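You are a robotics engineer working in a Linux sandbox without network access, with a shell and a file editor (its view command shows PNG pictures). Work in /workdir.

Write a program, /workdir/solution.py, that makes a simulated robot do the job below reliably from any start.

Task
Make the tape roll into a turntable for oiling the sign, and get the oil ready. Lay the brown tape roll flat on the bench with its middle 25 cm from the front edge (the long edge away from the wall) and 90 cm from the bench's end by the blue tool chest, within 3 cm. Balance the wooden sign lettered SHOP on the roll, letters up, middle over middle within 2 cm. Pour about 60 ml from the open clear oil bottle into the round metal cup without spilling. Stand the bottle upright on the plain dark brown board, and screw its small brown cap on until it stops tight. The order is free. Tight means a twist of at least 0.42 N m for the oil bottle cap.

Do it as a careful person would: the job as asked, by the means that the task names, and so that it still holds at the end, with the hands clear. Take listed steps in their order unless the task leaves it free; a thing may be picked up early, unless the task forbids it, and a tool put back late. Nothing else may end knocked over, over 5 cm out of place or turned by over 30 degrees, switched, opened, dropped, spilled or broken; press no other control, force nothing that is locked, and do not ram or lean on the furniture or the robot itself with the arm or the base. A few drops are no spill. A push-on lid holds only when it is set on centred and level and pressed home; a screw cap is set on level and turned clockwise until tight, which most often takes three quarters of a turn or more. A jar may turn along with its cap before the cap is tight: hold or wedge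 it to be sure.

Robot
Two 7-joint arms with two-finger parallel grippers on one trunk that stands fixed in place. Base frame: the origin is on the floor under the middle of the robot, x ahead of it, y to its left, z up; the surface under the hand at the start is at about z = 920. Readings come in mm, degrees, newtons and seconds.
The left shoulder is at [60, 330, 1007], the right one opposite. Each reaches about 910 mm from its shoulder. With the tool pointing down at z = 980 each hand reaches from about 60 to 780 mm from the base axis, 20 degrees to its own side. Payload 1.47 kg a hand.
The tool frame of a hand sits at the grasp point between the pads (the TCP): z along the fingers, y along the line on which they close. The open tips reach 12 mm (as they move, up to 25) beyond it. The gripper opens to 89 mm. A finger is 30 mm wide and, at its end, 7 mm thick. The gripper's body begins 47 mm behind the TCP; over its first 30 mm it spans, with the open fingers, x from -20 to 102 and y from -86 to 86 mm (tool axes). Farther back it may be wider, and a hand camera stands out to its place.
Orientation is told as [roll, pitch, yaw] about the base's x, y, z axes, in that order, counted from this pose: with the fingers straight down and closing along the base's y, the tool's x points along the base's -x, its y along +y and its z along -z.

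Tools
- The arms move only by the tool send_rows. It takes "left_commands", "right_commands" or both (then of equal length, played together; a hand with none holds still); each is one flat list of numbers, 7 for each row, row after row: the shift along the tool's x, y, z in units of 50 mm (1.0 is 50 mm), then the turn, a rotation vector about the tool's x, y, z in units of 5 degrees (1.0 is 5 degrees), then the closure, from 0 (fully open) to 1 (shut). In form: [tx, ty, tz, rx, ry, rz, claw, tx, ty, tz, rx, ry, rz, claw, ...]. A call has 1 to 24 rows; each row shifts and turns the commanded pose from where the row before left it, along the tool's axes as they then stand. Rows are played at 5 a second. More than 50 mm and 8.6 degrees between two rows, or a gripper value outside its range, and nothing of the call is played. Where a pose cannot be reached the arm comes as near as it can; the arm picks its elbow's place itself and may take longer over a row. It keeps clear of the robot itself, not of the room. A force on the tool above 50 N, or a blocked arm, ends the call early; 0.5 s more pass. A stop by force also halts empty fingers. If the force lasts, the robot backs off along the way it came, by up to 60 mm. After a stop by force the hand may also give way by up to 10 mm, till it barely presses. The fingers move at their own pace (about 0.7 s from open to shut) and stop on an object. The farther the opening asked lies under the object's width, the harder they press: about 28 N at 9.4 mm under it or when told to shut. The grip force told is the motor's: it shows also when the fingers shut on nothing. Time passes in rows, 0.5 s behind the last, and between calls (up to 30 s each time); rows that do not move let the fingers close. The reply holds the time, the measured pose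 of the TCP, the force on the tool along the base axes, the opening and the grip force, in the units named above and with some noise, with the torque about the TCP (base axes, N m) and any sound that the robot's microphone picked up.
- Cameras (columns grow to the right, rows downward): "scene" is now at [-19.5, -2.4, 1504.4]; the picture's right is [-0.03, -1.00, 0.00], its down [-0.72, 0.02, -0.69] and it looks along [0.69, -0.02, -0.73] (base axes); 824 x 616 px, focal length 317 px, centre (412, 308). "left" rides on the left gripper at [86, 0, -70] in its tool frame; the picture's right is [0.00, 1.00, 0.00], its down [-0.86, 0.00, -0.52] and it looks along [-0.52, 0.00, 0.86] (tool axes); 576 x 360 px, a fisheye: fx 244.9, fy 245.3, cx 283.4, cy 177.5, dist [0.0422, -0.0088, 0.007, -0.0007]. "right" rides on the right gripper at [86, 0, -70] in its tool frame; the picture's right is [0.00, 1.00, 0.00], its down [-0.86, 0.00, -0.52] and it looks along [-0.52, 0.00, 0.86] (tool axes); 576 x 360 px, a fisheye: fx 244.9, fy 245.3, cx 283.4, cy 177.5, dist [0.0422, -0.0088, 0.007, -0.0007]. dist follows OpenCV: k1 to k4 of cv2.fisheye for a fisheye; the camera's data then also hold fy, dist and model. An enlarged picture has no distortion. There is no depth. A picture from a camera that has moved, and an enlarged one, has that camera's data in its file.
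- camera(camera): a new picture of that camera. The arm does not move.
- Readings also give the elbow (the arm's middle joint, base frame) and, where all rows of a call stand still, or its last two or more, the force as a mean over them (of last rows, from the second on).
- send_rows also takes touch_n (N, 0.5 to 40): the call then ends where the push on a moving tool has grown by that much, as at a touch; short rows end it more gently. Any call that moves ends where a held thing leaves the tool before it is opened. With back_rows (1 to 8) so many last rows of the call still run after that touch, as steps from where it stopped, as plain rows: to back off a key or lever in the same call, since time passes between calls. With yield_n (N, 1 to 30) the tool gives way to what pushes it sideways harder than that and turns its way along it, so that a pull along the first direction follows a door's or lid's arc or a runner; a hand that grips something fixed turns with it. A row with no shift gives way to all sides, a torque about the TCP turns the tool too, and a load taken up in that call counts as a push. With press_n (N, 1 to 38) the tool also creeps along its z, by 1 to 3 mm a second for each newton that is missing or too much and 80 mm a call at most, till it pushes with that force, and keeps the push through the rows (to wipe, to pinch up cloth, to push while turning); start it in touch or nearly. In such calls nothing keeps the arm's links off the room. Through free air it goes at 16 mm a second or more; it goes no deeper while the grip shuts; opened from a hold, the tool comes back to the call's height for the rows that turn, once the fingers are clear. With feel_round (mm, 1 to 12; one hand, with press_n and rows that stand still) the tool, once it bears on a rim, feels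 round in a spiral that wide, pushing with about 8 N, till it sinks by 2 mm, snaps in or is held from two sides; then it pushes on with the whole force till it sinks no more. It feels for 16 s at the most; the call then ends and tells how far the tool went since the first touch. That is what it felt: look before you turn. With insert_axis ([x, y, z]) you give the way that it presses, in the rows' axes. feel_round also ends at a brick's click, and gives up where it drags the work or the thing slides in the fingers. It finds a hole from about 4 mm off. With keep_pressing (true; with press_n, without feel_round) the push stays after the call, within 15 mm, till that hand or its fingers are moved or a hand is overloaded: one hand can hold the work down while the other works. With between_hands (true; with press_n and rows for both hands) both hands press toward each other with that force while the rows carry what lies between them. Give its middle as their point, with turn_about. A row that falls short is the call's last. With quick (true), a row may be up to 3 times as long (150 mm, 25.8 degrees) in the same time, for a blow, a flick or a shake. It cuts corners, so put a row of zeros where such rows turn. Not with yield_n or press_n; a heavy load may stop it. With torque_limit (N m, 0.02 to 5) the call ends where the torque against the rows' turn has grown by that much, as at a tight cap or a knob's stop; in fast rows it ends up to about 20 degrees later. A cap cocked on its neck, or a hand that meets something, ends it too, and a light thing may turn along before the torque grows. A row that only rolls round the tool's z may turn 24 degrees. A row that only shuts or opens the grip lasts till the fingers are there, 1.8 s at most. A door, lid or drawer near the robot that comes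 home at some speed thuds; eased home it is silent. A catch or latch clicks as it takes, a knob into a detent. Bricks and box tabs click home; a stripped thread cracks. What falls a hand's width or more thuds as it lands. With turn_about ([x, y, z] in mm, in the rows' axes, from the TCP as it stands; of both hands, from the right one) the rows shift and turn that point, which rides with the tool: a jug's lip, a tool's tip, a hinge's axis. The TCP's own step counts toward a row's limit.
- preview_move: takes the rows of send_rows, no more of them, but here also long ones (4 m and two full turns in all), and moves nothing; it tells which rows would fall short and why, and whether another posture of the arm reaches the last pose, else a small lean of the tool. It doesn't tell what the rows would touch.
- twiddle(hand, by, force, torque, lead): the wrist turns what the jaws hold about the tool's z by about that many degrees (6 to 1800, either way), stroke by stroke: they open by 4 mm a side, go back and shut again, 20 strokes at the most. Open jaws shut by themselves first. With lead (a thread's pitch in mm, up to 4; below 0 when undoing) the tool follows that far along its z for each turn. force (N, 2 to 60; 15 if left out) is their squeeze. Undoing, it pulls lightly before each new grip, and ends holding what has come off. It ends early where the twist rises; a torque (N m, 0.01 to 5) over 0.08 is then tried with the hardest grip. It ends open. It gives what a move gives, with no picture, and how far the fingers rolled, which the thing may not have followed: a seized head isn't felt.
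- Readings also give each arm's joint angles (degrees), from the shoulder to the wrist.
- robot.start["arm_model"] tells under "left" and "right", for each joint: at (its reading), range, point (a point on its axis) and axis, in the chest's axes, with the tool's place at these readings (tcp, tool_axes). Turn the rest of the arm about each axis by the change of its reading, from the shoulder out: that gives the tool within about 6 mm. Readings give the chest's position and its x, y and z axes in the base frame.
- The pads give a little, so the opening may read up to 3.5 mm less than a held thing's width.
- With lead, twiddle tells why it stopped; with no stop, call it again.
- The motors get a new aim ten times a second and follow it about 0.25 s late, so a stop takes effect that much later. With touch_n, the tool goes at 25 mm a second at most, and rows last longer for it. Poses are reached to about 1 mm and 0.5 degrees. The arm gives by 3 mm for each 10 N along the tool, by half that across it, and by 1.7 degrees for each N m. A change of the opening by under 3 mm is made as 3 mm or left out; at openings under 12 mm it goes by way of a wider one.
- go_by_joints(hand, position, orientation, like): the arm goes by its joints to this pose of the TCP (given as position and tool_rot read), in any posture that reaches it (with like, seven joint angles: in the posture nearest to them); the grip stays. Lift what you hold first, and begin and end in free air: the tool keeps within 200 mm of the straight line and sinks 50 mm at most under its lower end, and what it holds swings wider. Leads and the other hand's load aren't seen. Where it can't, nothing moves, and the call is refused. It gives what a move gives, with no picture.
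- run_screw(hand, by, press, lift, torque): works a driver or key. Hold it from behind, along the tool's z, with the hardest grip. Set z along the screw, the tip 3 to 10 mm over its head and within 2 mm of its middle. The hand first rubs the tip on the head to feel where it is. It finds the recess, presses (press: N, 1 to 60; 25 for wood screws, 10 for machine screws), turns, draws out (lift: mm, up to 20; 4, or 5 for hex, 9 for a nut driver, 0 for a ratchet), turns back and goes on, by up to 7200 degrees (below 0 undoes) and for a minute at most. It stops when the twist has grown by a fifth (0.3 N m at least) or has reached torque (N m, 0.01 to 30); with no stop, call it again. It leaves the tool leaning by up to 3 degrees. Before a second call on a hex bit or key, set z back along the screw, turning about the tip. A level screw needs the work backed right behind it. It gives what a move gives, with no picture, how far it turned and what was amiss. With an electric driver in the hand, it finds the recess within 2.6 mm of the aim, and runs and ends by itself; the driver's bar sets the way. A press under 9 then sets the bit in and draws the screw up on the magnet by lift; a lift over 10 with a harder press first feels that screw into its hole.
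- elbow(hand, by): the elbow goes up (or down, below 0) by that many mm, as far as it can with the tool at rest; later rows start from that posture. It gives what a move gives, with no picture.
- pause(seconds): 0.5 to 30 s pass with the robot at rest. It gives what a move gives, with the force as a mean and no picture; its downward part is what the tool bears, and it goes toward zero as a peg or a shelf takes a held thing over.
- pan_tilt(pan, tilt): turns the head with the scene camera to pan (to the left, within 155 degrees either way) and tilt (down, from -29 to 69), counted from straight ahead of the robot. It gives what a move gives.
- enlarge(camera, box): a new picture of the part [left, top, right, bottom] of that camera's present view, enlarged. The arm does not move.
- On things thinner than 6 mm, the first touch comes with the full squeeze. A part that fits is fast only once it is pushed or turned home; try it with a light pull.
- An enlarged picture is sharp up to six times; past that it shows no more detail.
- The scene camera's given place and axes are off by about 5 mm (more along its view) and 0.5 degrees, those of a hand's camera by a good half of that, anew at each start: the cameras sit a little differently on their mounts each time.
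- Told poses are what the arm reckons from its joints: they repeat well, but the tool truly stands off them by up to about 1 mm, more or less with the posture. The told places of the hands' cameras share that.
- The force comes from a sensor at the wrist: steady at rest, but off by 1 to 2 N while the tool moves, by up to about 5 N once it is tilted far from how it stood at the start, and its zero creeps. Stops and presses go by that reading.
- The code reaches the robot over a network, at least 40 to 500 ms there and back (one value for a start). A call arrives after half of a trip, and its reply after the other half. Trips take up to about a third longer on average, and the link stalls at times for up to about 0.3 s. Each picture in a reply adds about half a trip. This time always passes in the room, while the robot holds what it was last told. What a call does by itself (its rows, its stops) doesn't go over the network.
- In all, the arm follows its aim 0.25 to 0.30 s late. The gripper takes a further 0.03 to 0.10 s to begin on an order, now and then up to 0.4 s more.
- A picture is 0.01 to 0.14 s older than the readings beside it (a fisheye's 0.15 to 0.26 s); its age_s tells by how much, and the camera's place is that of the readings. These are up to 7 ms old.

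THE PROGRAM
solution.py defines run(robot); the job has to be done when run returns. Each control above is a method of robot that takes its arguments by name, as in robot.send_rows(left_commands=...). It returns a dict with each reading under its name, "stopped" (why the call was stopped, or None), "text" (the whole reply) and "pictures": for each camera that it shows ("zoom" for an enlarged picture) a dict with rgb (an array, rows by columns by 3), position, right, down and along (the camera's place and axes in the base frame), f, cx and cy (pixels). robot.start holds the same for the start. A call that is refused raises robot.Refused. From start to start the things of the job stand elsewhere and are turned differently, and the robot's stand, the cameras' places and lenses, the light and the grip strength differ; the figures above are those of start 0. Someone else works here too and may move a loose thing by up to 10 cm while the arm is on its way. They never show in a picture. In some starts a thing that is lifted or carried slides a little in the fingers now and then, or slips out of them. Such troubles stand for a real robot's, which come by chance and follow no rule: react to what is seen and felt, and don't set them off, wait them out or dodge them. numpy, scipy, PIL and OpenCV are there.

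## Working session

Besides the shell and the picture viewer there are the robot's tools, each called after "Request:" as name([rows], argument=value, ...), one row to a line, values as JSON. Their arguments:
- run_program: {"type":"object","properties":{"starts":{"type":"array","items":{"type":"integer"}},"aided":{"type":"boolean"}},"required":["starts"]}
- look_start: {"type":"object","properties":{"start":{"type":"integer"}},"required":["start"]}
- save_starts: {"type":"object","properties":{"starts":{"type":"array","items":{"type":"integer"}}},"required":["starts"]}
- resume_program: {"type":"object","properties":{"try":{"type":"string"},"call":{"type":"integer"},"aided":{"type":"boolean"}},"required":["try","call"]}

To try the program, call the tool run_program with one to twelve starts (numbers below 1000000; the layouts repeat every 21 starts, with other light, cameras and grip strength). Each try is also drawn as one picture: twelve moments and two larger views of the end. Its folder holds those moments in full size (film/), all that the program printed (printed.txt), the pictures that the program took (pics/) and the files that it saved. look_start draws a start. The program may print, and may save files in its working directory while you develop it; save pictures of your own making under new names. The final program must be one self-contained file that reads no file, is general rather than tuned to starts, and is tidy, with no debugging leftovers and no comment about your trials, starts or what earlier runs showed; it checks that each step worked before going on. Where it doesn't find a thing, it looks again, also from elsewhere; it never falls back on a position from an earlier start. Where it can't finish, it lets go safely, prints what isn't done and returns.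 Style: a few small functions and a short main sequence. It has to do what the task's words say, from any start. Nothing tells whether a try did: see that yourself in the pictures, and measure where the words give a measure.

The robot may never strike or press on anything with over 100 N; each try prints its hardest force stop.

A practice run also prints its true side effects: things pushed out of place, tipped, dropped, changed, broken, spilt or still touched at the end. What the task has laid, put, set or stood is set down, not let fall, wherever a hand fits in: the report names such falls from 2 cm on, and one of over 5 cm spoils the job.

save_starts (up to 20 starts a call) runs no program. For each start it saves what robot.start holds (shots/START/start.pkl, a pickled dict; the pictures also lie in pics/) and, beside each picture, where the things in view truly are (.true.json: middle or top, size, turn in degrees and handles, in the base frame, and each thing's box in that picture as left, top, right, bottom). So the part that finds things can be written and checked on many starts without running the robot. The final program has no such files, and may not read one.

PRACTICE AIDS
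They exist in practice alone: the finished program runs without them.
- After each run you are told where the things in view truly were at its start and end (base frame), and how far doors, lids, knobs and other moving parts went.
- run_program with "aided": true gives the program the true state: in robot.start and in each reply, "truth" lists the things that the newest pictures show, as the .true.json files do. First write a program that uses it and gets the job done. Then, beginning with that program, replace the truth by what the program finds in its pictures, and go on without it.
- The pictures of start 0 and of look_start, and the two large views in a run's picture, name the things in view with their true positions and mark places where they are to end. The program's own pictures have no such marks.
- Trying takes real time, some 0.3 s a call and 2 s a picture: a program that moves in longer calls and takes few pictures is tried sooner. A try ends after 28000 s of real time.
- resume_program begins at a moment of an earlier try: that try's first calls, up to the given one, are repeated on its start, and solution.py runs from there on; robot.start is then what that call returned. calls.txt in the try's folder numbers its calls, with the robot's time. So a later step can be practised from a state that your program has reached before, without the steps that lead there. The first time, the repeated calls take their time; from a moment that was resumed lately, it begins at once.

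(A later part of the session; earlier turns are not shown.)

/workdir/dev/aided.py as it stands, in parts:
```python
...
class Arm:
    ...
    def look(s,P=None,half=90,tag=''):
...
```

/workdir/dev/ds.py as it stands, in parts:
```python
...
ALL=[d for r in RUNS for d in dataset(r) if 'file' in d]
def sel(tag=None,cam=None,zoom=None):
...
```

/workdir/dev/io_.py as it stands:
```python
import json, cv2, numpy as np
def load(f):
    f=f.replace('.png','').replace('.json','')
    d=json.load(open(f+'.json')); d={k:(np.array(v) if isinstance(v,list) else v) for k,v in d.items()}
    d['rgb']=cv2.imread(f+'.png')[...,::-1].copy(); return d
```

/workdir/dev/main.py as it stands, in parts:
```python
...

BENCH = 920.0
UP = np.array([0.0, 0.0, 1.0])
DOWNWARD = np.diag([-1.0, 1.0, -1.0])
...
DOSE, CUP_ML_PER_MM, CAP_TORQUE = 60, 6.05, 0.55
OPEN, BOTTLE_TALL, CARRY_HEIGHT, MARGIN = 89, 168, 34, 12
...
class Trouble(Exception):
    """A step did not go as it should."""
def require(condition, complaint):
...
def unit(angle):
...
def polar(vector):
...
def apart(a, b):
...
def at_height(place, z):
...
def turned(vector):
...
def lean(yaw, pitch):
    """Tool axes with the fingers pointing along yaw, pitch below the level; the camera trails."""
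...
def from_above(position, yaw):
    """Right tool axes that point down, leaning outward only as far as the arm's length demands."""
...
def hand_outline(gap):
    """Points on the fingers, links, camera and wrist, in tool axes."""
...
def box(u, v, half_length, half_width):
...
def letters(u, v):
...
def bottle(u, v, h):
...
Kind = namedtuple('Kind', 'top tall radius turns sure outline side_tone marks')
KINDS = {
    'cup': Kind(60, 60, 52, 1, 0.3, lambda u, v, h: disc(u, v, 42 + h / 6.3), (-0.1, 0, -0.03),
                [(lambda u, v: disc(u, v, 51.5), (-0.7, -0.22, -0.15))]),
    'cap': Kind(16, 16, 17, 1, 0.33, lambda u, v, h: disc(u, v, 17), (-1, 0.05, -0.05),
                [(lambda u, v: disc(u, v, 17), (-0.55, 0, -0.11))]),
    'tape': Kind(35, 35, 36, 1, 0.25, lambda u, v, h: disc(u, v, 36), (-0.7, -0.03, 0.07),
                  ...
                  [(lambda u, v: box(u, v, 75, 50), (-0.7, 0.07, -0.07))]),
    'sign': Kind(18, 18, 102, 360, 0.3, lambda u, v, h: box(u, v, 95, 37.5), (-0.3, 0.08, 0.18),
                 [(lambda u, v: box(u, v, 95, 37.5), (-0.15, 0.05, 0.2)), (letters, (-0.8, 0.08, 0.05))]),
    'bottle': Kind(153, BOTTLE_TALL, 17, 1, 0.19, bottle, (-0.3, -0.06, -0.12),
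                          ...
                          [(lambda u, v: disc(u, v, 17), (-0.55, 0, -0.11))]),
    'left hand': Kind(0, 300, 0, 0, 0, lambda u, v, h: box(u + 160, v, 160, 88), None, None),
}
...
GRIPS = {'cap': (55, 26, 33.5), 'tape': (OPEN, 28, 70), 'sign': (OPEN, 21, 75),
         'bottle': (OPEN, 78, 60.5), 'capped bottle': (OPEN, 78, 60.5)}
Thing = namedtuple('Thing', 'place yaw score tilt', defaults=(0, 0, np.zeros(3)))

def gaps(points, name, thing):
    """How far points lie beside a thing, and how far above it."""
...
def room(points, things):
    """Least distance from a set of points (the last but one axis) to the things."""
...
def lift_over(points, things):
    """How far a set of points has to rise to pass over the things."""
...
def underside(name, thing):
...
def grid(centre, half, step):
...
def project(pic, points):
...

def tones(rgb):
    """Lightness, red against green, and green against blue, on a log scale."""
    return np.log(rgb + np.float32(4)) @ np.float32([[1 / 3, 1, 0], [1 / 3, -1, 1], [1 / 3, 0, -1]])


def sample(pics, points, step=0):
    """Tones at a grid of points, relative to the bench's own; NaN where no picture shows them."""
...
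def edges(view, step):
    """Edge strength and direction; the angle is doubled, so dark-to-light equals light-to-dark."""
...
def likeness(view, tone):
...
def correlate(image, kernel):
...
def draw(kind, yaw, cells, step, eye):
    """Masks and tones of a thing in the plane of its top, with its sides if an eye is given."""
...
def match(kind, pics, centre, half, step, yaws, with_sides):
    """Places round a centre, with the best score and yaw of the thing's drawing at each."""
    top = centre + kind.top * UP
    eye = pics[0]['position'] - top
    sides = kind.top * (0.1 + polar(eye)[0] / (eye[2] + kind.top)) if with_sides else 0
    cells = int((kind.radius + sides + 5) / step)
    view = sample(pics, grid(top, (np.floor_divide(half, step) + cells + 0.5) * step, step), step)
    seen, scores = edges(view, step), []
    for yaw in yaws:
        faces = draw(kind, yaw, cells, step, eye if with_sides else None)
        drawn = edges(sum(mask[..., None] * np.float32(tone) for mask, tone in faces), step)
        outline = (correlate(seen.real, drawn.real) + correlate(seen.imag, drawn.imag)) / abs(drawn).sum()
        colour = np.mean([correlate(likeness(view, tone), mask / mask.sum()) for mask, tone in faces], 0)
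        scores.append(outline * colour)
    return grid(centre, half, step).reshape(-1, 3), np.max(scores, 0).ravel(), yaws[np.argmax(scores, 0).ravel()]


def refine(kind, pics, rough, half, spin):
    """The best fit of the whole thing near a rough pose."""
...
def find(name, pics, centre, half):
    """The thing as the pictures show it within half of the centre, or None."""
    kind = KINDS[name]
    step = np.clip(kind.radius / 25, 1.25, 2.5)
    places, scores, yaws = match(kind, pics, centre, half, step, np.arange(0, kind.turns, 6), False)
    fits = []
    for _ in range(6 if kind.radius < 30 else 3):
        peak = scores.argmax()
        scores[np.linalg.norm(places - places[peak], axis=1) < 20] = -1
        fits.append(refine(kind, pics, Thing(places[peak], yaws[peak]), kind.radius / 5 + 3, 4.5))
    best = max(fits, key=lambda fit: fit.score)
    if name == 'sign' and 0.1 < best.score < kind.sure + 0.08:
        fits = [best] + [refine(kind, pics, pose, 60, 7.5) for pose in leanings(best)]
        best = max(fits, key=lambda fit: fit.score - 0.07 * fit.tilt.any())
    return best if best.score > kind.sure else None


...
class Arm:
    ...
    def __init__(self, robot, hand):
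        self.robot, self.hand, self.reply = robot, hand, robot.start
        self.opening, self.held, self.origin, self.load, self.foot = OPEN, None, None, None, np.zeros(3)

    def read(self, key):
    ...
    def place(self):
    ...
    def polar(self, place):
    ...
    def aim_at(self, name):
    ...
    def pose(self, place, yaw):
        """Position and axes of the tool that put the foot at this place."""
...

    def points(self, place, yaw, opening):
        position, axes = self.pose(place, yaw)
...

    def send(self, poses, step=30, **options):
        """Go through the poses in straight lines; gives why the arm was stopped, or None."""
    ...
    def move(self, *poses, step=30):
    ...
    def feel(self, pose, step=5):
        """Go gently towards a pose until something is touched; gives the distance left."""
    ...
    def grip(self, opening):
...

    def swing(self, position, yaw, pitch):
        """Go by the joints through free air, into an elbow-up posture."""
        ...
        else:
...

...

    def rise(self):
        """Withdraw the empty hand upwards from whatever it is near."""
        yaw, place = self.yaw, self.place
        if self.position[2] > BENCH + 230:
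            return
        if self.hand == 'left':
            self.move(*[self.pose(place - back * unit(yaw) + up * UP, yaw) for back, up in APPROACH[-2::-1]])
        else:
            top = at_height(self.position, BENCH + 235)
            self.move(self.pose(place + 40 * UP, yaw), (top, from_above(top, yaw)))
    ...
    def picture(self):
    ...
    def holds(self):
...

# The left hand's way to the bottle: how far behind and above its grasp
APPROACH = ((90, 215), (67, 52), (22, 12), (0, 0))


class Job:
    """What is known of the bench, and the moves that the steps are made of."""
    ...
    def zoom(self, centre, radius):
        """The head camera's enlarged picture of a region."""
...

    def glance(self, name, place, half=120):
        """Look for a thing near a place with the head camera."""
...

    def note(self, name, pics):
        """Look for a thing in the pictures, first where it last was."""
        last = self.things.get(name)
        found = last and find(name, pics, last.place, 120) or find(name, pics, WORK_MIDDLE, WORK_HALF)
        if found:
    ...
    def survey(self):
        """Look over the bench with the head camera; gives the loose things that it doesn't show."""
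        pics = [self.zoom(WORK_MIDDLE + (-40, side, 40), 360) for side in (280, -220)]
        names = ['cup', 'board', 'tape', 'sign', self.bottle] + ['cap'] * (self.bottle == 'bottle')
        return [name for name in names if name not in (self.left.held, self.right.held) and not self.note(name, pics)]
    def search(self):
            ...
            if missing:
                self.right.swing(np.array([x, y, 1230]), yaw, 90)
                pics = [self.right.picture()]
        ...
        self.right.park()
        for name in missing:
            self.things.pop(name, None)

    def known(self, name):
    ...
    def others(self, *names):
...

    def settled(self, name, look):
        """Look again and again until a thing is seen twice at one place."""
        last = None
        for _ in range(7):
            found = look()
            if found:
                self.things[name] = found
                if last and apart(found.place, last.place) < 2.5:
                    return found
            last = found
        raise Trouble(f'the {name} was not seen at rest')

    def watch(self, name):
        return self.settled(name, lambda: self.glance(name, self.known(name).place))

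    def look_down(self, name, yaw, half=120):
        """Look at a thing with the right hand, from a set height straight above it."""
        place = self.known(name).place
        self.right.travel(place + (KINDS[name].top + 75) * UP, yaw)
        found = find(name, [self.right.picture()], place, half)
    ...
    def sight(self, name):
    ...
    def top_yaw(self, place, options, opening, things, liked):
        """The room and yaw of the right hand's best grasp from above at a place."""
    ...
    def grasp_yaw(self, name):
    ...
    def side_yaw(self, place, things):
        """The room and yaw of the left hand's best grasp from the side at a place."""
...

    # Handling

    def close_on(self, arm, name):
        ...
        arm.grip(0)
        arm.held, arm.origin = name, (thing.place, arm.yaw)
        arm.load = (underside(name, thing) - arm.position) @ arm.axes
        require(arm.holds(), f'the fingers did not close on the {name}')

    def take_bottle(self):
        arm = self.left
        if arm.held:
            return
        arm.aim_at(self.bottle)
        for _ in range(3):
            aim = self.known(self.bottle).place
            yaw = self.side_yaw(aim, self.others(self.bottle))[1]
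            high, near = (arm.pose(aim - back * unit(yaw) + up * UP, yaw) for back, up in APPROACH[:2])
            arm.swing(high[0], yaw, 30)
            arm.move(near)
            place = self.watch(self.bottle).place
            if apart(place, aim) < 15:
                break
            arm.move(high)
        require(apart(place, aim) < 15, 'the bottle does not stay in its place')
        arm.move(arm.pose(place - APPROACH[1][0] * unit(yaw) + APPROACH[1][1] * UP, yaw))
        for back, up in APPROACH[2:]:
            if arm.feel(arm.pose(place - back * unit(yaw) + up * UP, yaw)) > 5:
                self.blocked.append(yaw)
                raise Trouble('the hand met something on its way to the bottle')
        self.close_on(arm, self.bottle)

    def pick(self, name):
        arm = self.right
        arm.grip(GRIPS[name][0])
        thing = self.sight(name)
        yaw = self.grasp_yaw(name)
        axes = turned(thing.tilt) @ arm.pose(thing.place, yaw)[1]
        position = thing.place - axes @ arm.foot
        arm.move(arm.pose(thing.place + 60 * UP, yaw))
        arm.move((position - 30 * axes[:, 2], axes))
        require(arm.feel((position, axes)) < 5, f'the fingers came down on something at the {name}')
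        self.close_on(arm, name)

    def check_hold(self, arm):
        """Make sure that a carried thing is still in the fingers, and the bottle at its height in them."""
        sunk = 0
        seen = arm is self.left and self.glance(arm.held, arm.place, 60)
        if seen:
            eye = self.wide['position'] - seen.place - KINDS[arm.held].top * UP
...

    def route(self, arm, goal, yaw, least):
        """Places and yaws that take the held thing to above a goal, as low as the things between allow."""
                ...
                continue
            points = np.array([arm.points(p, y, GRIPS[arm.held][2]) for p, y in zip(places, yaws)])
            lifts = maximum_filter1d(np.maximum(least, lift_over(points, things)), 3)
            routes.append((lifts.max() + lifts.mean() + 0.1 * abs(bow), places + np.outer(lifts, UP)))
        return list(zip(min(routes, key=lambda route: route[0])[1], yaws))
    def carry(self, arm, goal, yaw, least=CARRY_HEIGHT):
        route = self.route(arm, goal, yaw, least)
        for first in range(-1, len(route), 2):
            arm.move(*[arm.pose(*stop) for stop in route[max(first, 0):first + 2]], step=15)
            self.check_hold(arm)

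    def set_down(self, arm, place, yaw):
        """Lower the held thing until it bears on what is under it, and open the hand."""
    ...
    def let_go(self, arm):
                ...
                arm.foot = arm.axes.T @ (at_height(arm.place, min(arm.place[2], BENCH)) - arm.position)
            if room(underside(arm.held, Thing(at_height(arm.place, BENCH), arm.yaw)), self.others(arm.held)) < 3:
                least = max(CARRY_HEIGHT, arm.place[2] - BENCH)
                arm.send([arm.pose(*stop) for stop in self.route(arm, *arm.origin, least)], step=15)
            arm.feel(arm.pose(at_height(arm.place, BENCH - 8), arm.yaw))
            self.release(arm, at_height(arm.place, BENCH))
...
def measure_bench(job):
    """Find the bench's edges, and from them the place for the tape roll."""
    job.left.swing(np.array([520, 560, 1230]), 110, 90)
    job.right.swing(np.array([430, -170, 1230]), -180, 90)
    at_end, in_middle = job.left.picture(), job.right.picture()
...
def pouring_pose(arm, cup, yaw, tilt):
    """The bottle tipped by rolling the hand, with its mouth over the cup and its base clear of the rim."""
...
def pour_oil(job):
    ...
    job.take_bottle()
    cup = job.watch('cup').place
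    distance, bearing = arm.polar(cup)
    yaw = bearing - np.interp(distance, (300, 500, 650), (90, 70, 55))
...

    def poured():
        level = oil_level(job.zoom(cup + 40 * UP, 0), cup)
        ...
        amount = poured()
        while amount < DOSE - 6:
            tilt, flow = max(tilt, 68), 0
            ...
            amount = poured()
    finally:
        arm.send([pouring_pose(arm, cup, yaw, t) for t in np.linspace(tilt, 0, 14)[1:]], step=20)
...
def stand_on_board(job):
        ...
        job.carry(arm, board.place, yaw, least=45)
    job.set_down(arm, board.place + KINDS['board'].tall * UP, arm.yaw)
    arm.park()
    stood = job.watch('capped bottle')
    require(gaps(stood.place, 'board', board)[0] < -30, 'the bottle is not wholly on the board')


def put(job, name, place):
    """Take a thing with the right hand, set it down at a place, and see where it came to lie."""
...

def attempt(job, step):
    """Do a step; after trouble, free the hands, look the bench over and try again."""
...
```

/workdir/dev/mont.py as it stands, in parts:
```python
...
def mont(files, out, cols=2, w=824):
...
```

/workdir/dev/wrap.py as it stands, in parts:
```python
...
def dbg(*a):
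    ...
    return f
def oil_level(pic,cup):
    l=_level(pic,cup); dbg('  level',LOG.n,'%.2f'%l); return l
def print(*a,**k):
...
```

```bash
cd /workdir/dev && python - <<'E'
from ds import *
from collections import Counter
print(Counter((d['tag'],d['cam'],d['zoom']) for d in ALL))
E
```

```text
Counter({('bottle look', 'left', False): 14, ('bottle look', 'left', True): 14, ('corner', 'left', False): 8, ('corner', 'scene', False): 8, ('surveyL', 'scene', True): 8, ('surveyR', 'scene', True): 8, ('level0', 'scene', True): 8, ('cup0', 'scene', True): 8, ('bottle near', 'left', False): 7, ('bottle front', 'left', False): 7, ('bottle front scene', 'scene', True): 7, ('held0', 'left', False): 7, ('at cup', 'left', False): 7, ('at cup scene', 'scene', True): 7, ('ready scene', 'scene', True): 7, ('held1', 'left', False): 7, ('level1', 'scene', True): 7, ('cup1', 'scene', True): 7, ('cap high', 'right', False): 7, ('cap near', 'right', False): 7, ('neck', 'right', False): 7, ('neck', 'right', True): 7, ('capped', 'right', False): 7, ('capped scene', 'scene', True): 7, ('board under', 'scene', True): 7, ('board under left', 'left', False): 7, ('tape high', 'right', False): 7, ('tape near', 'right', False): 7, ('tape over', 'right', False): 7, ('tape put', 'right', False): 7, ('sign high', 'right', False): 7, ('sign near', 'right', False): 7, ('sign over', 'right', False): 7, ('sign put', 'right', False): 7, ('end', 'scene', True): 7})
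```

```bash
cd /workdir/dev && python - <<'E'
from ds import *; from mont import mont
fs=[]
for tag,cam in (('sign over','right'),('tape over','right'),('board under','scene'),('end','scene')):
    fs+=[d['file'] for d in sel(tag,cam)][:3]
mont(fs,'/tmp/m.png',3,420)
E
```

```text
(no output)
```

View /tmp/m.png

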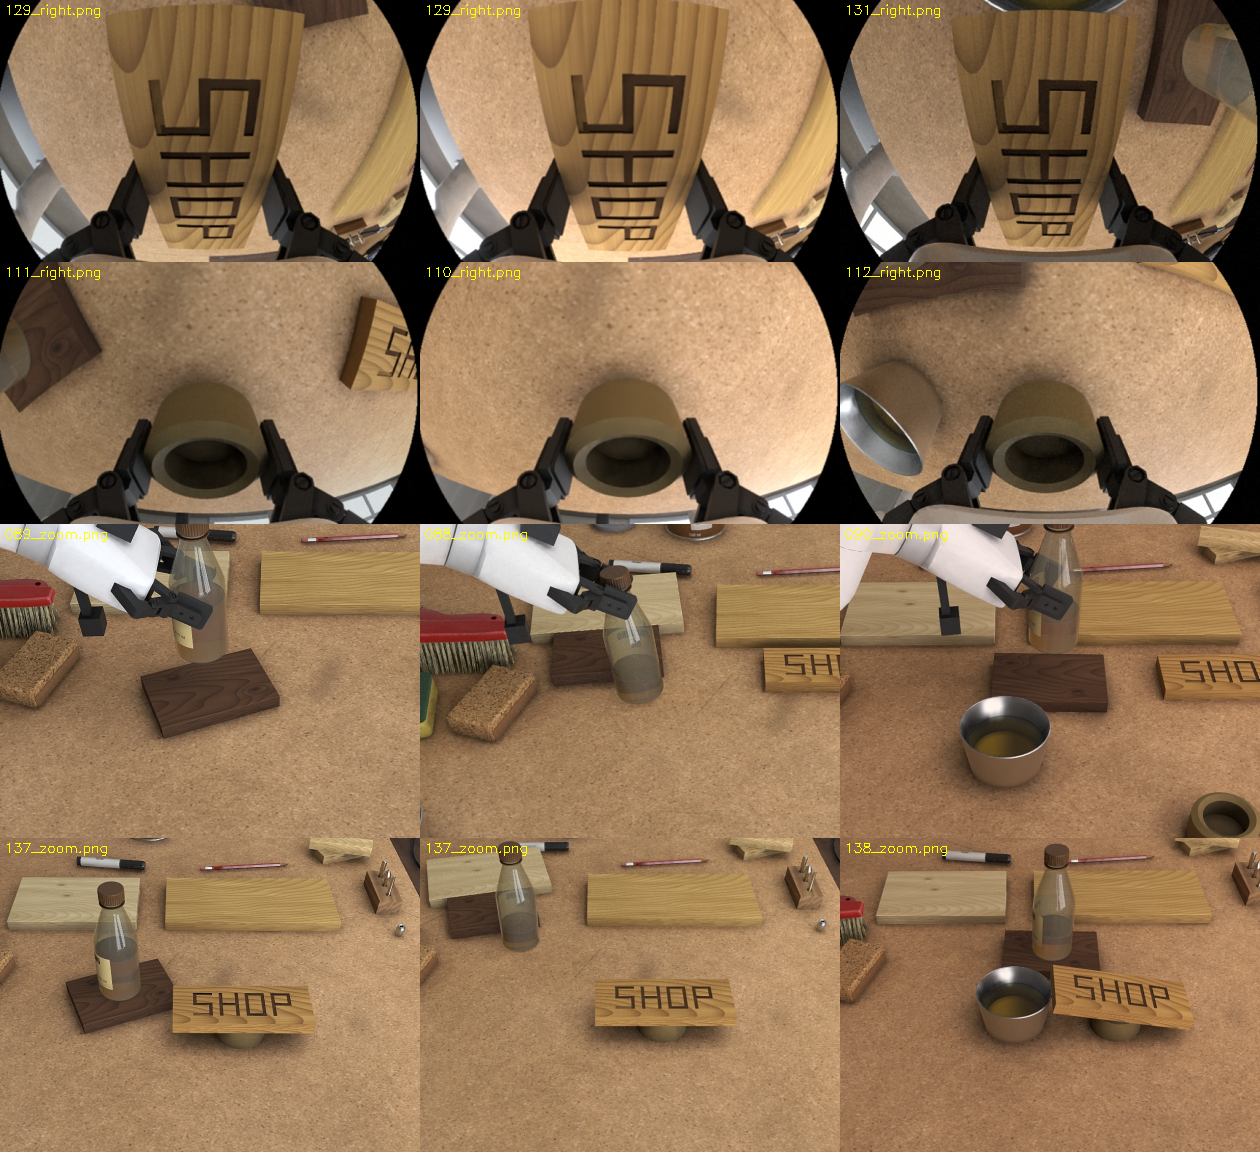

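```bash
cd /workdir/dev && python - <<'E'
s=open('main.py').read()
old=s[s.index("    seen, scores = edges(view, step), []"):s.index("    return grid(centre, half, step).reshape(-1, 3), np.max(scores")]
new='''    seen, shown, scores = edges(view, step), ~np.isnan(view[..., 0]), []

    def extent(drawing):
        return np.maximum(correlate(shown, drawing), 0.6 * drawing.sum())

    for yaw in yaws:
        faces = draw(kind, yaw, cells, step, eye if with_sides else None)
        drawn = edges(sum(mask[..., None] * np.float32(tone) for mask, tone in faces), step)
        outline = (correlate(seen.real, drawn.real) + correlate(seen.imag, drawn.imag)) / extent(abs(drawn))
        colour = np.mean([correlate(likeness(view, tone), mask) / extent(mask) for mask, tone in faces], 0)
        scores.append(outline * colour)
'''
s=s.replace(old,new)
s=s.replace('''def tones(rgb):''','''def covered(pic, bodies):
    """The picture without the parts that convex bodies hide."""
    rgb = np.float32(pic['rgb'])
    for points in bodies:
        cv2.fillConvexPoly(rgb, cv2.convexHull(np.int32(project(pic, points))), (np.nan,) * 3)
    return dict(pic, rgb=rgb)


def tones(rgb):''')
open('main.py','w').write(s)
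E
cat > t6.py <<'E'
import sys,time; sys.path.insert(0,'/workdir/dev')
from ds import *; from main import *
import main
np.set_printoptions(precision=1,suppress=True,linewidth=200)
for n,tag,zm in (('sign','sign over',0),('tape','tape over',0),('sign','sign near',0)):
    print(n,tag,end=': '); t0=time.time()
    for d in sel(tag,None,bool(zm)):
        if 'start0' in d['run']: continue
        t=d['truth'][n.split()[-1]]; c=np.array(t['centre'])-[0,0,t['size'][2]/2]
        f=find(n,[load(d['file'])],c+[10,-8,0],110)
        print(*((f.place-c,'%.2f'%f.score,f.tilt if f.tilt.any() else '') if f else ['NONE']),end=' ')
    print('%.1fs'%((time.time()-t0)/7))
def body(p): return p+np.vstack([r*unit(np.arange(0,360,30))+h*UP for r,h in((33,0),(33,100),(19,174))])
for tag in('end','board under'):
  for mask in(0,1):
    print(tag,mask,end=': ')
    for d in sel(tag,'scene',True):
        t=d['truth']['board']; b=d['truth']['bottle']; c=np.array([*t['centre'][:2],920]); pic=load(d['file'])
        if mask: pic=covered(pic,[body(np.array(b['centre'])-[0,0,84])])
        main.KINDS['board']=KINDS['board']._replace(sure=0.05)
        f=find('board',[pic],c+[10,-8,0],110)
        print(*((f.place[:2]-c[:2],'%.2f'%f.score) if f else ['NONE']),end=' ')
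    print()
E
python t6.py
```

```text
sign sign over: [-0.5 -5.8  0. ] 0.32  NONE [-1.5 -1.2  0. ] 0.45  [-0.5 -3.6  0. ] 0.40  NONE NONE [-1.6 -2.3  0. ] 0.37  4.5s
tape tape over: [0.3 0.6 0. ] 0.27  [-10.9  -0.2   0. ] 0.27  [-0.2  0.6  0. ] 0.41  [-3.5 -0.3  0. ] 0.33  [-0.2 -3.2  0. ] 0.40  [ 1.4 -2.1  0. ] 0.46  [-1.9  0.8  0. ] 0.32  0.4s
sign sign near: [-0.6 -1.5  0. ] 0.44  [ 1. -1.  0.] 0.34  [-1.3 -0.5  0. ] 0.52  [-0.9 -3.   0. ] 0.46  [ 0.  -1.1  0. ] 0.56  [1. 2. 0.] 0.53  [-0.6 -1.3  0. ] 0.43  2.2s
end 0: [-6.8  2.8] 0.37 [-12.   64.4] 0.37 [36.   0.8] 0.16 [0.3 2.1] 0.38 [-10.  -8.] 0.42 [-1.5  1. ] 0.43 [-0.3 -7. ] 0.47 
end 1: [-6.7  2.6] 0.46 [1.7 3.8] 0.37 [38.5  0.9] 0.26 [-0.7  2.5] 0.44 [-9.7 -8. ] 0.53 [-2.4  1.5] 0.47 [-1.5 -7.3] 0.52 
board under 0: [-6.9  2. ] 0.59 [2.6 0.9] 0.26 [12.   1.3] 0.36 [-0.   2.1] 0.45 [-10.4  -7.6] 0.49 [-2.  1.] 0.44 [-1.4 -7.5] 0.51 
board under 1: [-6.3  2.1] 0.61 [2.9 4.5] 0.27 [12.   1.3] 0.31 [-0.5  2. ] 0.49 [-10.   -7.4] 0.54 [-2.6  1.5] 0.52 [-1.3 -7.5] 0.59 
```

```bash
cd /workdir/dev && cat > t7.py <<'E'
import sys,time; sys.path.insert(0,'/workdir/dev')
from ds import *; from main import *; from mont import mont
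import main
np.set_printoptions(precision=2,suppress=True,linewidth=200)
main.KINDS['sign']=KINDS['sign']._replace(sure=-1)
ims=[]
for tag in('sign over','sign near','sign high'):
    for d in sel(tag,None,False):
        if 'start0' in d['run']: continue
        t=d['truth']['sign']; c=np.array(t['centre'])-[0,0,9]; pic=load(d['file']); k=KINDS['sign']
        f=refine(k,[pic],Thing(c,t['yaw']),15,4.5)
        u,v=np.meshgrid(np.arange(-110,111),np.arange(-55,56)); P=f.place+18*UP+u[...,None]*unit(f.yaw)+v[...,None]*unit(f.yaw+90)
        V=sample([pic],P,1); L=letters(u,v)<-0.5; B=(box(u,v,93,35)<0)&(letters(u,v)>2); O=box(u,v,95,37.5)>5
        print(tag,d['run'][-7:],t.get('tilt'),'%.2f'%f.score,np.nanmedian(V[B],0),np.nanmedian(V[L],0),np.nanmedian(V[O],0))
        ims.append(np.uint8(np.clip(np.nan_to_num(V[::-1,:,0])*100+150,0,255))[...,None].repeat(3,-1))
mont(ims,'/tmp/m.png',7,180)
E
python t7.py
```

```text
sign over _start1 0 0.31 [-0.17  0.03  0.11] [-0.85  0.08  0.11] [ 0.17 -0.03 -0.08]
sign over start11 0 0.25 [-0.22  0.03  0.1 ] [-0.74  0.06  0.07] [ 0.15 -0.03 -0.08]
sign over start12 0 0.47 [-0.01  0.02  0.12] [-1.13  0.1   0.09] [ 0.31 -0.03 -0.07]
sign over start16 0 0.40 [-0.21  0.02  0.13] [-1.28  0.09  0.09] [ 0.13 -0.03 -0.06]
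sign over _start2 0 0.02 [-0.54 -0.05 -0.08] [-0.65 -0.04 -0.09] [-0.93 -0.03 -0.07]
sign over _start5 12 0.04 [-1.2  -0.01 -0.03] [-1.66 -0.01 -0.06] [-0.15 -0.01 -0.03]
sign over _start9 0 0.37 [-0.22  0.03  0.12] [-1.14  0.08  0.09] [ 0.16 -0.03 -0.07]
sign near _start1 0 0.43 [-0.12  0.03  0.18] [-1.09  0.12  0.13] [-0.04  0.   -0.01]
sign near start11 0 0.32 [-0.06  0.04  0.13] [-0.85  0.11  0.1 ] [-0.14  0.02 -0.05]
sign near start12 0 0.53 [-0.08  0.04  0.15] [-1.12  0.12  0.12] [ 0.01  0.01 -0.03]
sign near start16 0 0.46 [-0.08  0.04  0.15] [-1.13  0.12  0.15] [-0.06  0.01 -0.02]
sign near _start2 0 0.58 [-0.09  0.03  0.18] [-1.06  0.11  0.12] [-0.12  0.   -0.01]
sign near _start5 0 0.51 [-0.11  0.03  0.18] [-1.06  0.12  0.15] [-0.01  0.   -0.  ]
sign near _start9 0 0.43 [-0.07  0.04  0.17] [-0.99  0.11  0.13] [-0.06  0.01 -0.02]
sign high _start1 0 0.43 [-0.12  0.04  0.19] [-0.69  0.12  0.2 ] [-0.1   0.01  0.  ]
sign high start11 0 0.44 [-0.16  0.05  0.22] [-0.72  0.13  0.22] [-0.32  0.04  0.03]
sign high start12 0 0.45 [-0.12  0.04  0.19] [-0.73  0.13  0.2 ] [-0.13  0.02  0.01]
sign high start16 0 0.49 [-0.17  0.06  0.2 ] [-0.79  0.13  0.21] [-0.21  0.03  0.01]
sign high _start2 0 0.45 [-0.11  0.04  0.19] [-0.73  0.13  0.2 ] [-0.18  0.01  0.01]
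sign high _start5 0 0.45 [-0.12  0.04  0.19] [-0.69  0.12  0.21] [-0.09  0.01  0.  ]
sign high _start9 0 0.44 [-0.15  0.05  0.22] [-0.7   0.11  0.23] [-0.18  0.03  0.03]
```

View /tmp/m.png

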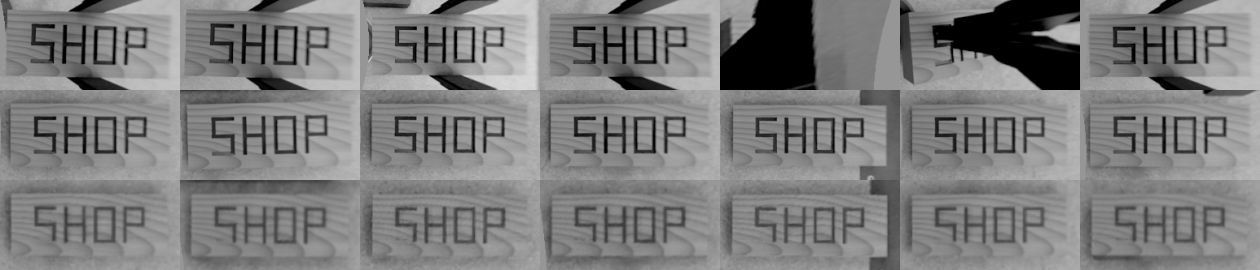

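```bash
cd /workdir/dev && python - <<'E'
s=open('main.py').read()
def rep(a,b,cnt=1):
    global s
    assert s.count(a)>=1,a
    s=s.replace(a,b)
def between(a,b,new):
    global s
    i=s.index(a); j=s.index(b,i); s=s[:i]+new+s[j:]
rep("'sign': Kind(18, 18, 102, 360, 0.3,","'sign': Kind(18, 18, 102, 360, 0.24,")
rep("(-0.15, 0.05, 0.2)), (letters, (-0.8, 0.08, 0.05))]","(-0.12, 0.04, 0.17)), (letters, (-0.85, 0.1, 0.1))]")
rep("0.1 < best.score < kind.sure + 0.08:","0.1 < best.score < 0.33:")
rep("lambda u, v, h: box(u + 160, v, 160, 88), None, None)","lambda u, v, h: box(u + 160 + 1.7 * (h - 140).clip(0), v, 160, 88), None, None)")
rep("self.opening, self.held, self.origin, self.load, self.foot = OPEN, None, None, None, np.zeros(3)","self.opening, self.held, self.load, self.foot = OPEN, None, None, np.zeros(3)")
rep("arm.held, arm.origin = name, (thing.place, arm.yaw)\n        arm.load = (underside(name, thing) - arm.position) @ arm.axes","arm.held, arm.load = name, (underside(name, thing) - arm.position) @ arm.axes")
between("    def swing(self","    def rise(self",'''    def swing(self, position, yaw, pitch=90):
        """Go by the joints through free air, into an elbow-up posture."""
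        bearing, sense = self.polar(position)[1], 1 if self.hand == 'right' else -1
        axes = from_above(position, yaw) if self.hand == 'right' else lean(yaw, pitch)
        like = [sense * bearing, 0, 0, 90, 0, 90, sense * ((bearing - yaw) % 360 - 180)]
        if pitch < 90:
            like = [-bearing - 25, 0, 0, 120, 60, 70, 60]
        orientation = Rotation.from_matrix(axes @ DOWNWARD).as_euler('xyz', degrees=True)
        self.reply = self.robot.go_by_joints(hand=self.hand, position=[float(v) for v in position],
                                             orientation=orientation.tolist(), like=[float(v) for v in like])
        require(not self.reply['stopped'], f'the {self.hand} arm was stopped: {self.reply["stopped"]}')

    def travel(self, position, yaw):
        """Take the right hand, pointing down, over everything to a position."""
        if apart(self.position, position) > 25 or abs(yaw - self.yaw) > 10:
            self.rise()
            self.swing(at_height(position, CLEAR), yaw)
        self.move(*[(p, from_above(p, yaw)) for p in np.linspace(self.position, position, 4)[1:]], step=40)

''')
rep("        if self.position[2] > BENCH + 230:\n            return\n","        if self.position[2] > CLEAR - 10:\n            return\n")
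rep("top = at_height(self.position, BENCH + 235)","top = at_height(self.position, CLEAR)")
rep("BENCH = 920.0\n","BENCH, CLEAR = 920.0, 1175.0\n")
rep("self.right.swing(np.array([x, y, 1230]), yaw, 90)","self.right.swing(np.array([x, y, 1230]), yaw)")
rep("job.left.swing(np.array([520, 560, 1230]), 110, 90)","job.left.swing(np.array([520, 560, 1230]), 110)")
rep("job.right.swing(np.array([430, -170, 1230]), -180, 90)","job.right.swing(np.array([430, -170, 1230]), -180)")
between("    def glance(self","    def note(self",'''    def uncovered(self, pic, name):
        """A picture without the parts in which the bottle, or the hand that holds it, hides the board."""
        if name != 'board' or self.bottle not in self.things:
            return pic
        arm = self.left
        rings = [radius * unit(np.arange(0, 360, 30)) + z * UP for radius, z in ((33, 0), (33, 100), (19, 174))]
        bodies = [np.vstack(rings) + (arm.place if arm.held else self.things[self.bottle].place)]
        return covered(pic, bodies + [arm.position + hand_outline(60) @ arm.axes.T] * bool(arm.held))

    def glance(self, name):
        """Look for a thing round its last place with the head camera."""
        place = self.known(name).place
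        pic = self.zoom(place + KINDS[name].top * 0.7 * UP, KINDS[name].radius + 140)
        return find(name, [self.uncovered(pic, name)], place, 120)

''')
rep("""        last = self.things.get(name)
""","""        last, pics = self.things.get(name), [self.uncovered(pic, name) for pic in pics]
""")
rep("names = ['cup', 'board', 'tape', 'sign', self.bottle] +","names = [self.bottle, 'cup', 'board', 'tape', 'sign'] +")
rep("""        for name in missing:
            self.things.pop(name, None)
""","")
between("    def settled(self","    def look_down(self",'''    def settled(self, name, look):
        """Look again and again until a thing is where it was seen last."""
        for _ in range(6):
            last, found = self.known(name), look() or look()
            require(found, f'the {name} was not seen')
            self.things[name] = found
            if apart(found.place, last.place) < 2.5:
                return found
        raise Trouble(f'the {name} does not come to rest')

    def watch(self, name):
        return self.settled(name, lambda: self.glance(name))

    def follow(self, name):
        """Bring a thing's place up to date, unless something hides it from the head."""
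        self.things[name] = self.glance(name) or self.things[name]
        return self.things[name]

''')
between("    def take_bottle(self","    def route(self",'''    def take_bottle(self):
        arm = self.left
        if arm.held:
            return
        arm.aim_at(self.bottle)
        aim = place = self.follow(self.bottle).place
        yaw = self.side_yaw(aim, self.others(self.bottle))[1]
        arm.swing(arm.approach(place, yaw)[0][0], yaw, 30)
        for stage in (1, 2, 3):
            if arm.feel(arm.approach(place, yaw)[stage]) > 5:
                self.blocked.append(yaw)
                raise Trouble('the hand met something on its way to the bottle')
            place = self.follow(self.bottle).place
            require(apart(place, aim) < MARGIN, 'the bottle has been moved')
        self.close_on(arm, self.bottle)

    def pick(self, name):
        arm = self.right
        arm.grip(GRIPS[name][0])
        thing = self.sight(name)
        yaw = self.grasp_yaw(name)
        axes = turned(thing.tilt) @ arm.pose(thing.place, yaw)[1]
        position = thing.place - axes @ arm.foot
        arm.move(arm.pose(thing.place + 60 * UP, yaw), (position - 30 * axes[:, 2], axes))
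        require(arm.feel((position, axes)) < 5, f'the fingers came down on something at the {name}')
        seen = refine(KINDS[name], [arm.picture()], thing, 100 if name == 'sign' else 40, 4.5)
        require(seen.score < 0.2 or apart(seen.place, thing.place) < MARGIN, f'the {name} has been moved')
        self.close_on(arm, name)

    def check_hold(self, arm):
        """Make sure that a carried thing is still in the fingers, and the bottle at its height in them."""
        require(arm.holds(), f'the {arm.held} slipped out')
        if arm is self.left:
            kind = KINDS[arm.held]
            seen = refine(kind, [self.zoom(arm.place + 100 * UP, 140)], Thing(arm.place), 50, 0)
            eye = self.wide['position'] - seen.place - kind.top * UP
            distance, bearing = polar(eye)
            sunk = (seen.place - arm.place) @ unit(bearing) * eye[2] / distance
            if seen.score > kind.sure and sunk > MARGIN:
                arm.foot = arm.foot - arm.axes.T @ UP * sunk
                raise Trouble(f'the {arm.held} slid in the fingers')

''')
rep("""            points = np.array([arm.points(p, y, GRIPS[arm.held][2]) for p, y in zip(places, yaws)])
            lifts = maximum_filter1d(np.maximum(least, lift_over(points, things)), 3)
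""","""            points = np.array([arm.points(p + least * UP, y, GRIPS[arm.held][2]) for p, y in zip(places, yaws)])
            lifts = least + maximum_filter1d(lift_over(points, things).clip(0), 3)
""")
rep("""        for first in range(-1, len(route), 2):
            arm.move(*[arm.pose(*stop) for stop in route[max(first, 0):first + 2]], step=15)
""","""        for first in range(-2, len(route), 3):
            arm.move(*[arm.pose(*stop) for stop in route[max(first, 0):first + 3]], step=15)
""")
rep("""            self.move(*[self.pose(place - back * unit(yaw) + up * UP, yaw) for back, up in APPROACH[-2::-1]])
""","""            self.move(*self.approach(place, yaw)[-2::-1])
""")
rep('''    def points(self, place''','''    def approach(self, place, yaw):
        """The left hand's poses on its way down to the bottle."""
        return [self.pose(place - back * unit(yaw) + up * UP, yaw) for back, up in APPROACH]

    def points(self, place''')
rep("""# The left hand's way to the bottle: how far behind and above its grasp
APPROACH = ((90, 215), (67, 52), (22, 12), (0, 0))


""","")
rep("Thing = namedtuple(","""# The left hand's way to the bottle: how far behind and above its grasp
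APPROACH = ((90, 215), (67, 52), (22, 12), (0, 0))
Thing = namedtuple(""")
rep("    # Handling\n",'''    def free_spot(self, arm):
        """The nearest place where the held thing can be set on the bare bench."""
        here, things = at_height(arm.place, BENCH), self.others(arm.held)
        places = grid((self.front + 140, here[1], BENCH), (80, 200), 20).reshape(-1, 3)
        places = [here] + sorted(places, key=lambda place: apart(place, here))
        return next((place for place in places if room(arm.points(place, arm.yaw, OPEN), things) > 3), here)

    # Handling
''')
between("            if room(underside(arm.held, Thing(at_height","            arm.feel(arm.pose(at_height(arm.place, BENCH - 8)",'''            spot = self.free_spot(arm)
            if apart(spot, arm.place) > 1:
                route = self.route(arm, spot, arm.yaw, max(CARRY_HEIGHT, arm.place[2] - BENCH))
                arm.send([arm.pose(*stop) for stop in route], step=15)
''')
between("    cup = job.watch('cup').place\n    distance","    def poured",'''    cup = job.follow('cup').place
    distance, bearing = arm.polar(cup)
    yaw = bearing - np.interp(distance, (300, 500, 650), (90, 70, 55))
    job.carry(arm, cup, yaw)
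    tilt, flow = 54, 0

''')
between("        while amount < DOSE - 6:","    finally:",'''        while amount + 0.7 * flow < DOSE - 1:
            if flow < np.clip((DOSE - amount) / 6, 1.2, 5):
                tilt += 2 if amount < 2 else np.clip((DOSE - amount) / 25, 0.6, 1.2)
            require(tilt < 105 and arm.holds(), 'no more oil comes from the bottle')
            before, then = amount, arm.reply['time']
            arm.move(pouring_pose(arm, cup, yaw, tilt))
            amount = poured()
            flow = (amount - before) / (arm.reply['time'] - then)
        tilt -= 14
        arm.move(pouring_pose(arm, cup, yaw, tilt))
        arm.reply = job.robot.pause(seconds=1.5)
        amount = poured()
''')
between("    for _ in range(3):\n        board = job.watch","    job.set_down(arm, board.place",'''    for _ in range(3):
        board = job.follow('board')
        if apart(arm.place, board.place) < MARGIN:
            break
        yaw = job.side_yaw(board.place + 18 * UP, job.others('capped bottle', 'board'))[1]
        job.carry(arm, board.place, yaw, least=CARRY_HEIGHT + 6)
''')
rep("""    stood = job.watch('capped bottle')
    require(gaps(stood.place, 'board', board)[0] < -30,""","""    stood = job.watch('capped bottle')
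    require(gaps(stood.place, 'board', job.follow('board'))[0] < -30,""")
between("def put(job, name, place):","def attempt(",'''def put(job, place):
    """Set what the right hand holds down at a place, and see where it came to lie."""
    arm, name = job.right, job.right.held
    free, yaw = job.top_yaw(place, np.arange(0, 360, 10), OPEN, job.others(name, 'tape'), arm.yaw)
    require(free > 0, f'there is no room for the {name}')
    job.carry(arm, place, yaw)
    job.set_down(arm, place, yaw)
    arm.move(arm.pose(place + 50 * UP, yaw))
    return job.sight(name)


def lay_tape(job):
    job.survey()
    job.pick('tape')
    require(apart(put(job, job.goal).place, job.goal) < 12, 'the tape roll is not at its place')


def balance_sign(job):
    if apart(job.known('tape').place, job.goal) > 18:
        lay_tape(job)
    job.pick('sign')
    tape = job.follow('tape')
    require(apart(tape.place, job.goal) <= 18, 'the tape roll has left its place')
    top = tape.place + KINDS['tape'].tall * UP
    sign = put(job, top)
    require(np.linalg.norm(sign.place - top) < 11 and not sign.tilt.any(), 'the sign does not lie level on the roll')


''')
open('main.py','w').write(s)
w=open('wrap.py').read()
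w=w.replace("def oil_level(pic,cup):",'''_refine=refine
def refine(kind,pics,rough,half,spin):
    f=_refine(kind,pics,rough,half,spin)
    if half in(40,50,100): dbg('  F',LOG.n,'refine',f.place-rough.place,'%.2f'%f.score)
    return f
def oil_level(pic,cup):''')
open('wrap.py','w').write(w)
E
cd ..; cat dev/main.py dev/wrap.py > solution.py; python -c "import solution"; python -m pyflakes dev/main.py 2>&1 | head
```

```text
python3.13: No module named pyflakes
```

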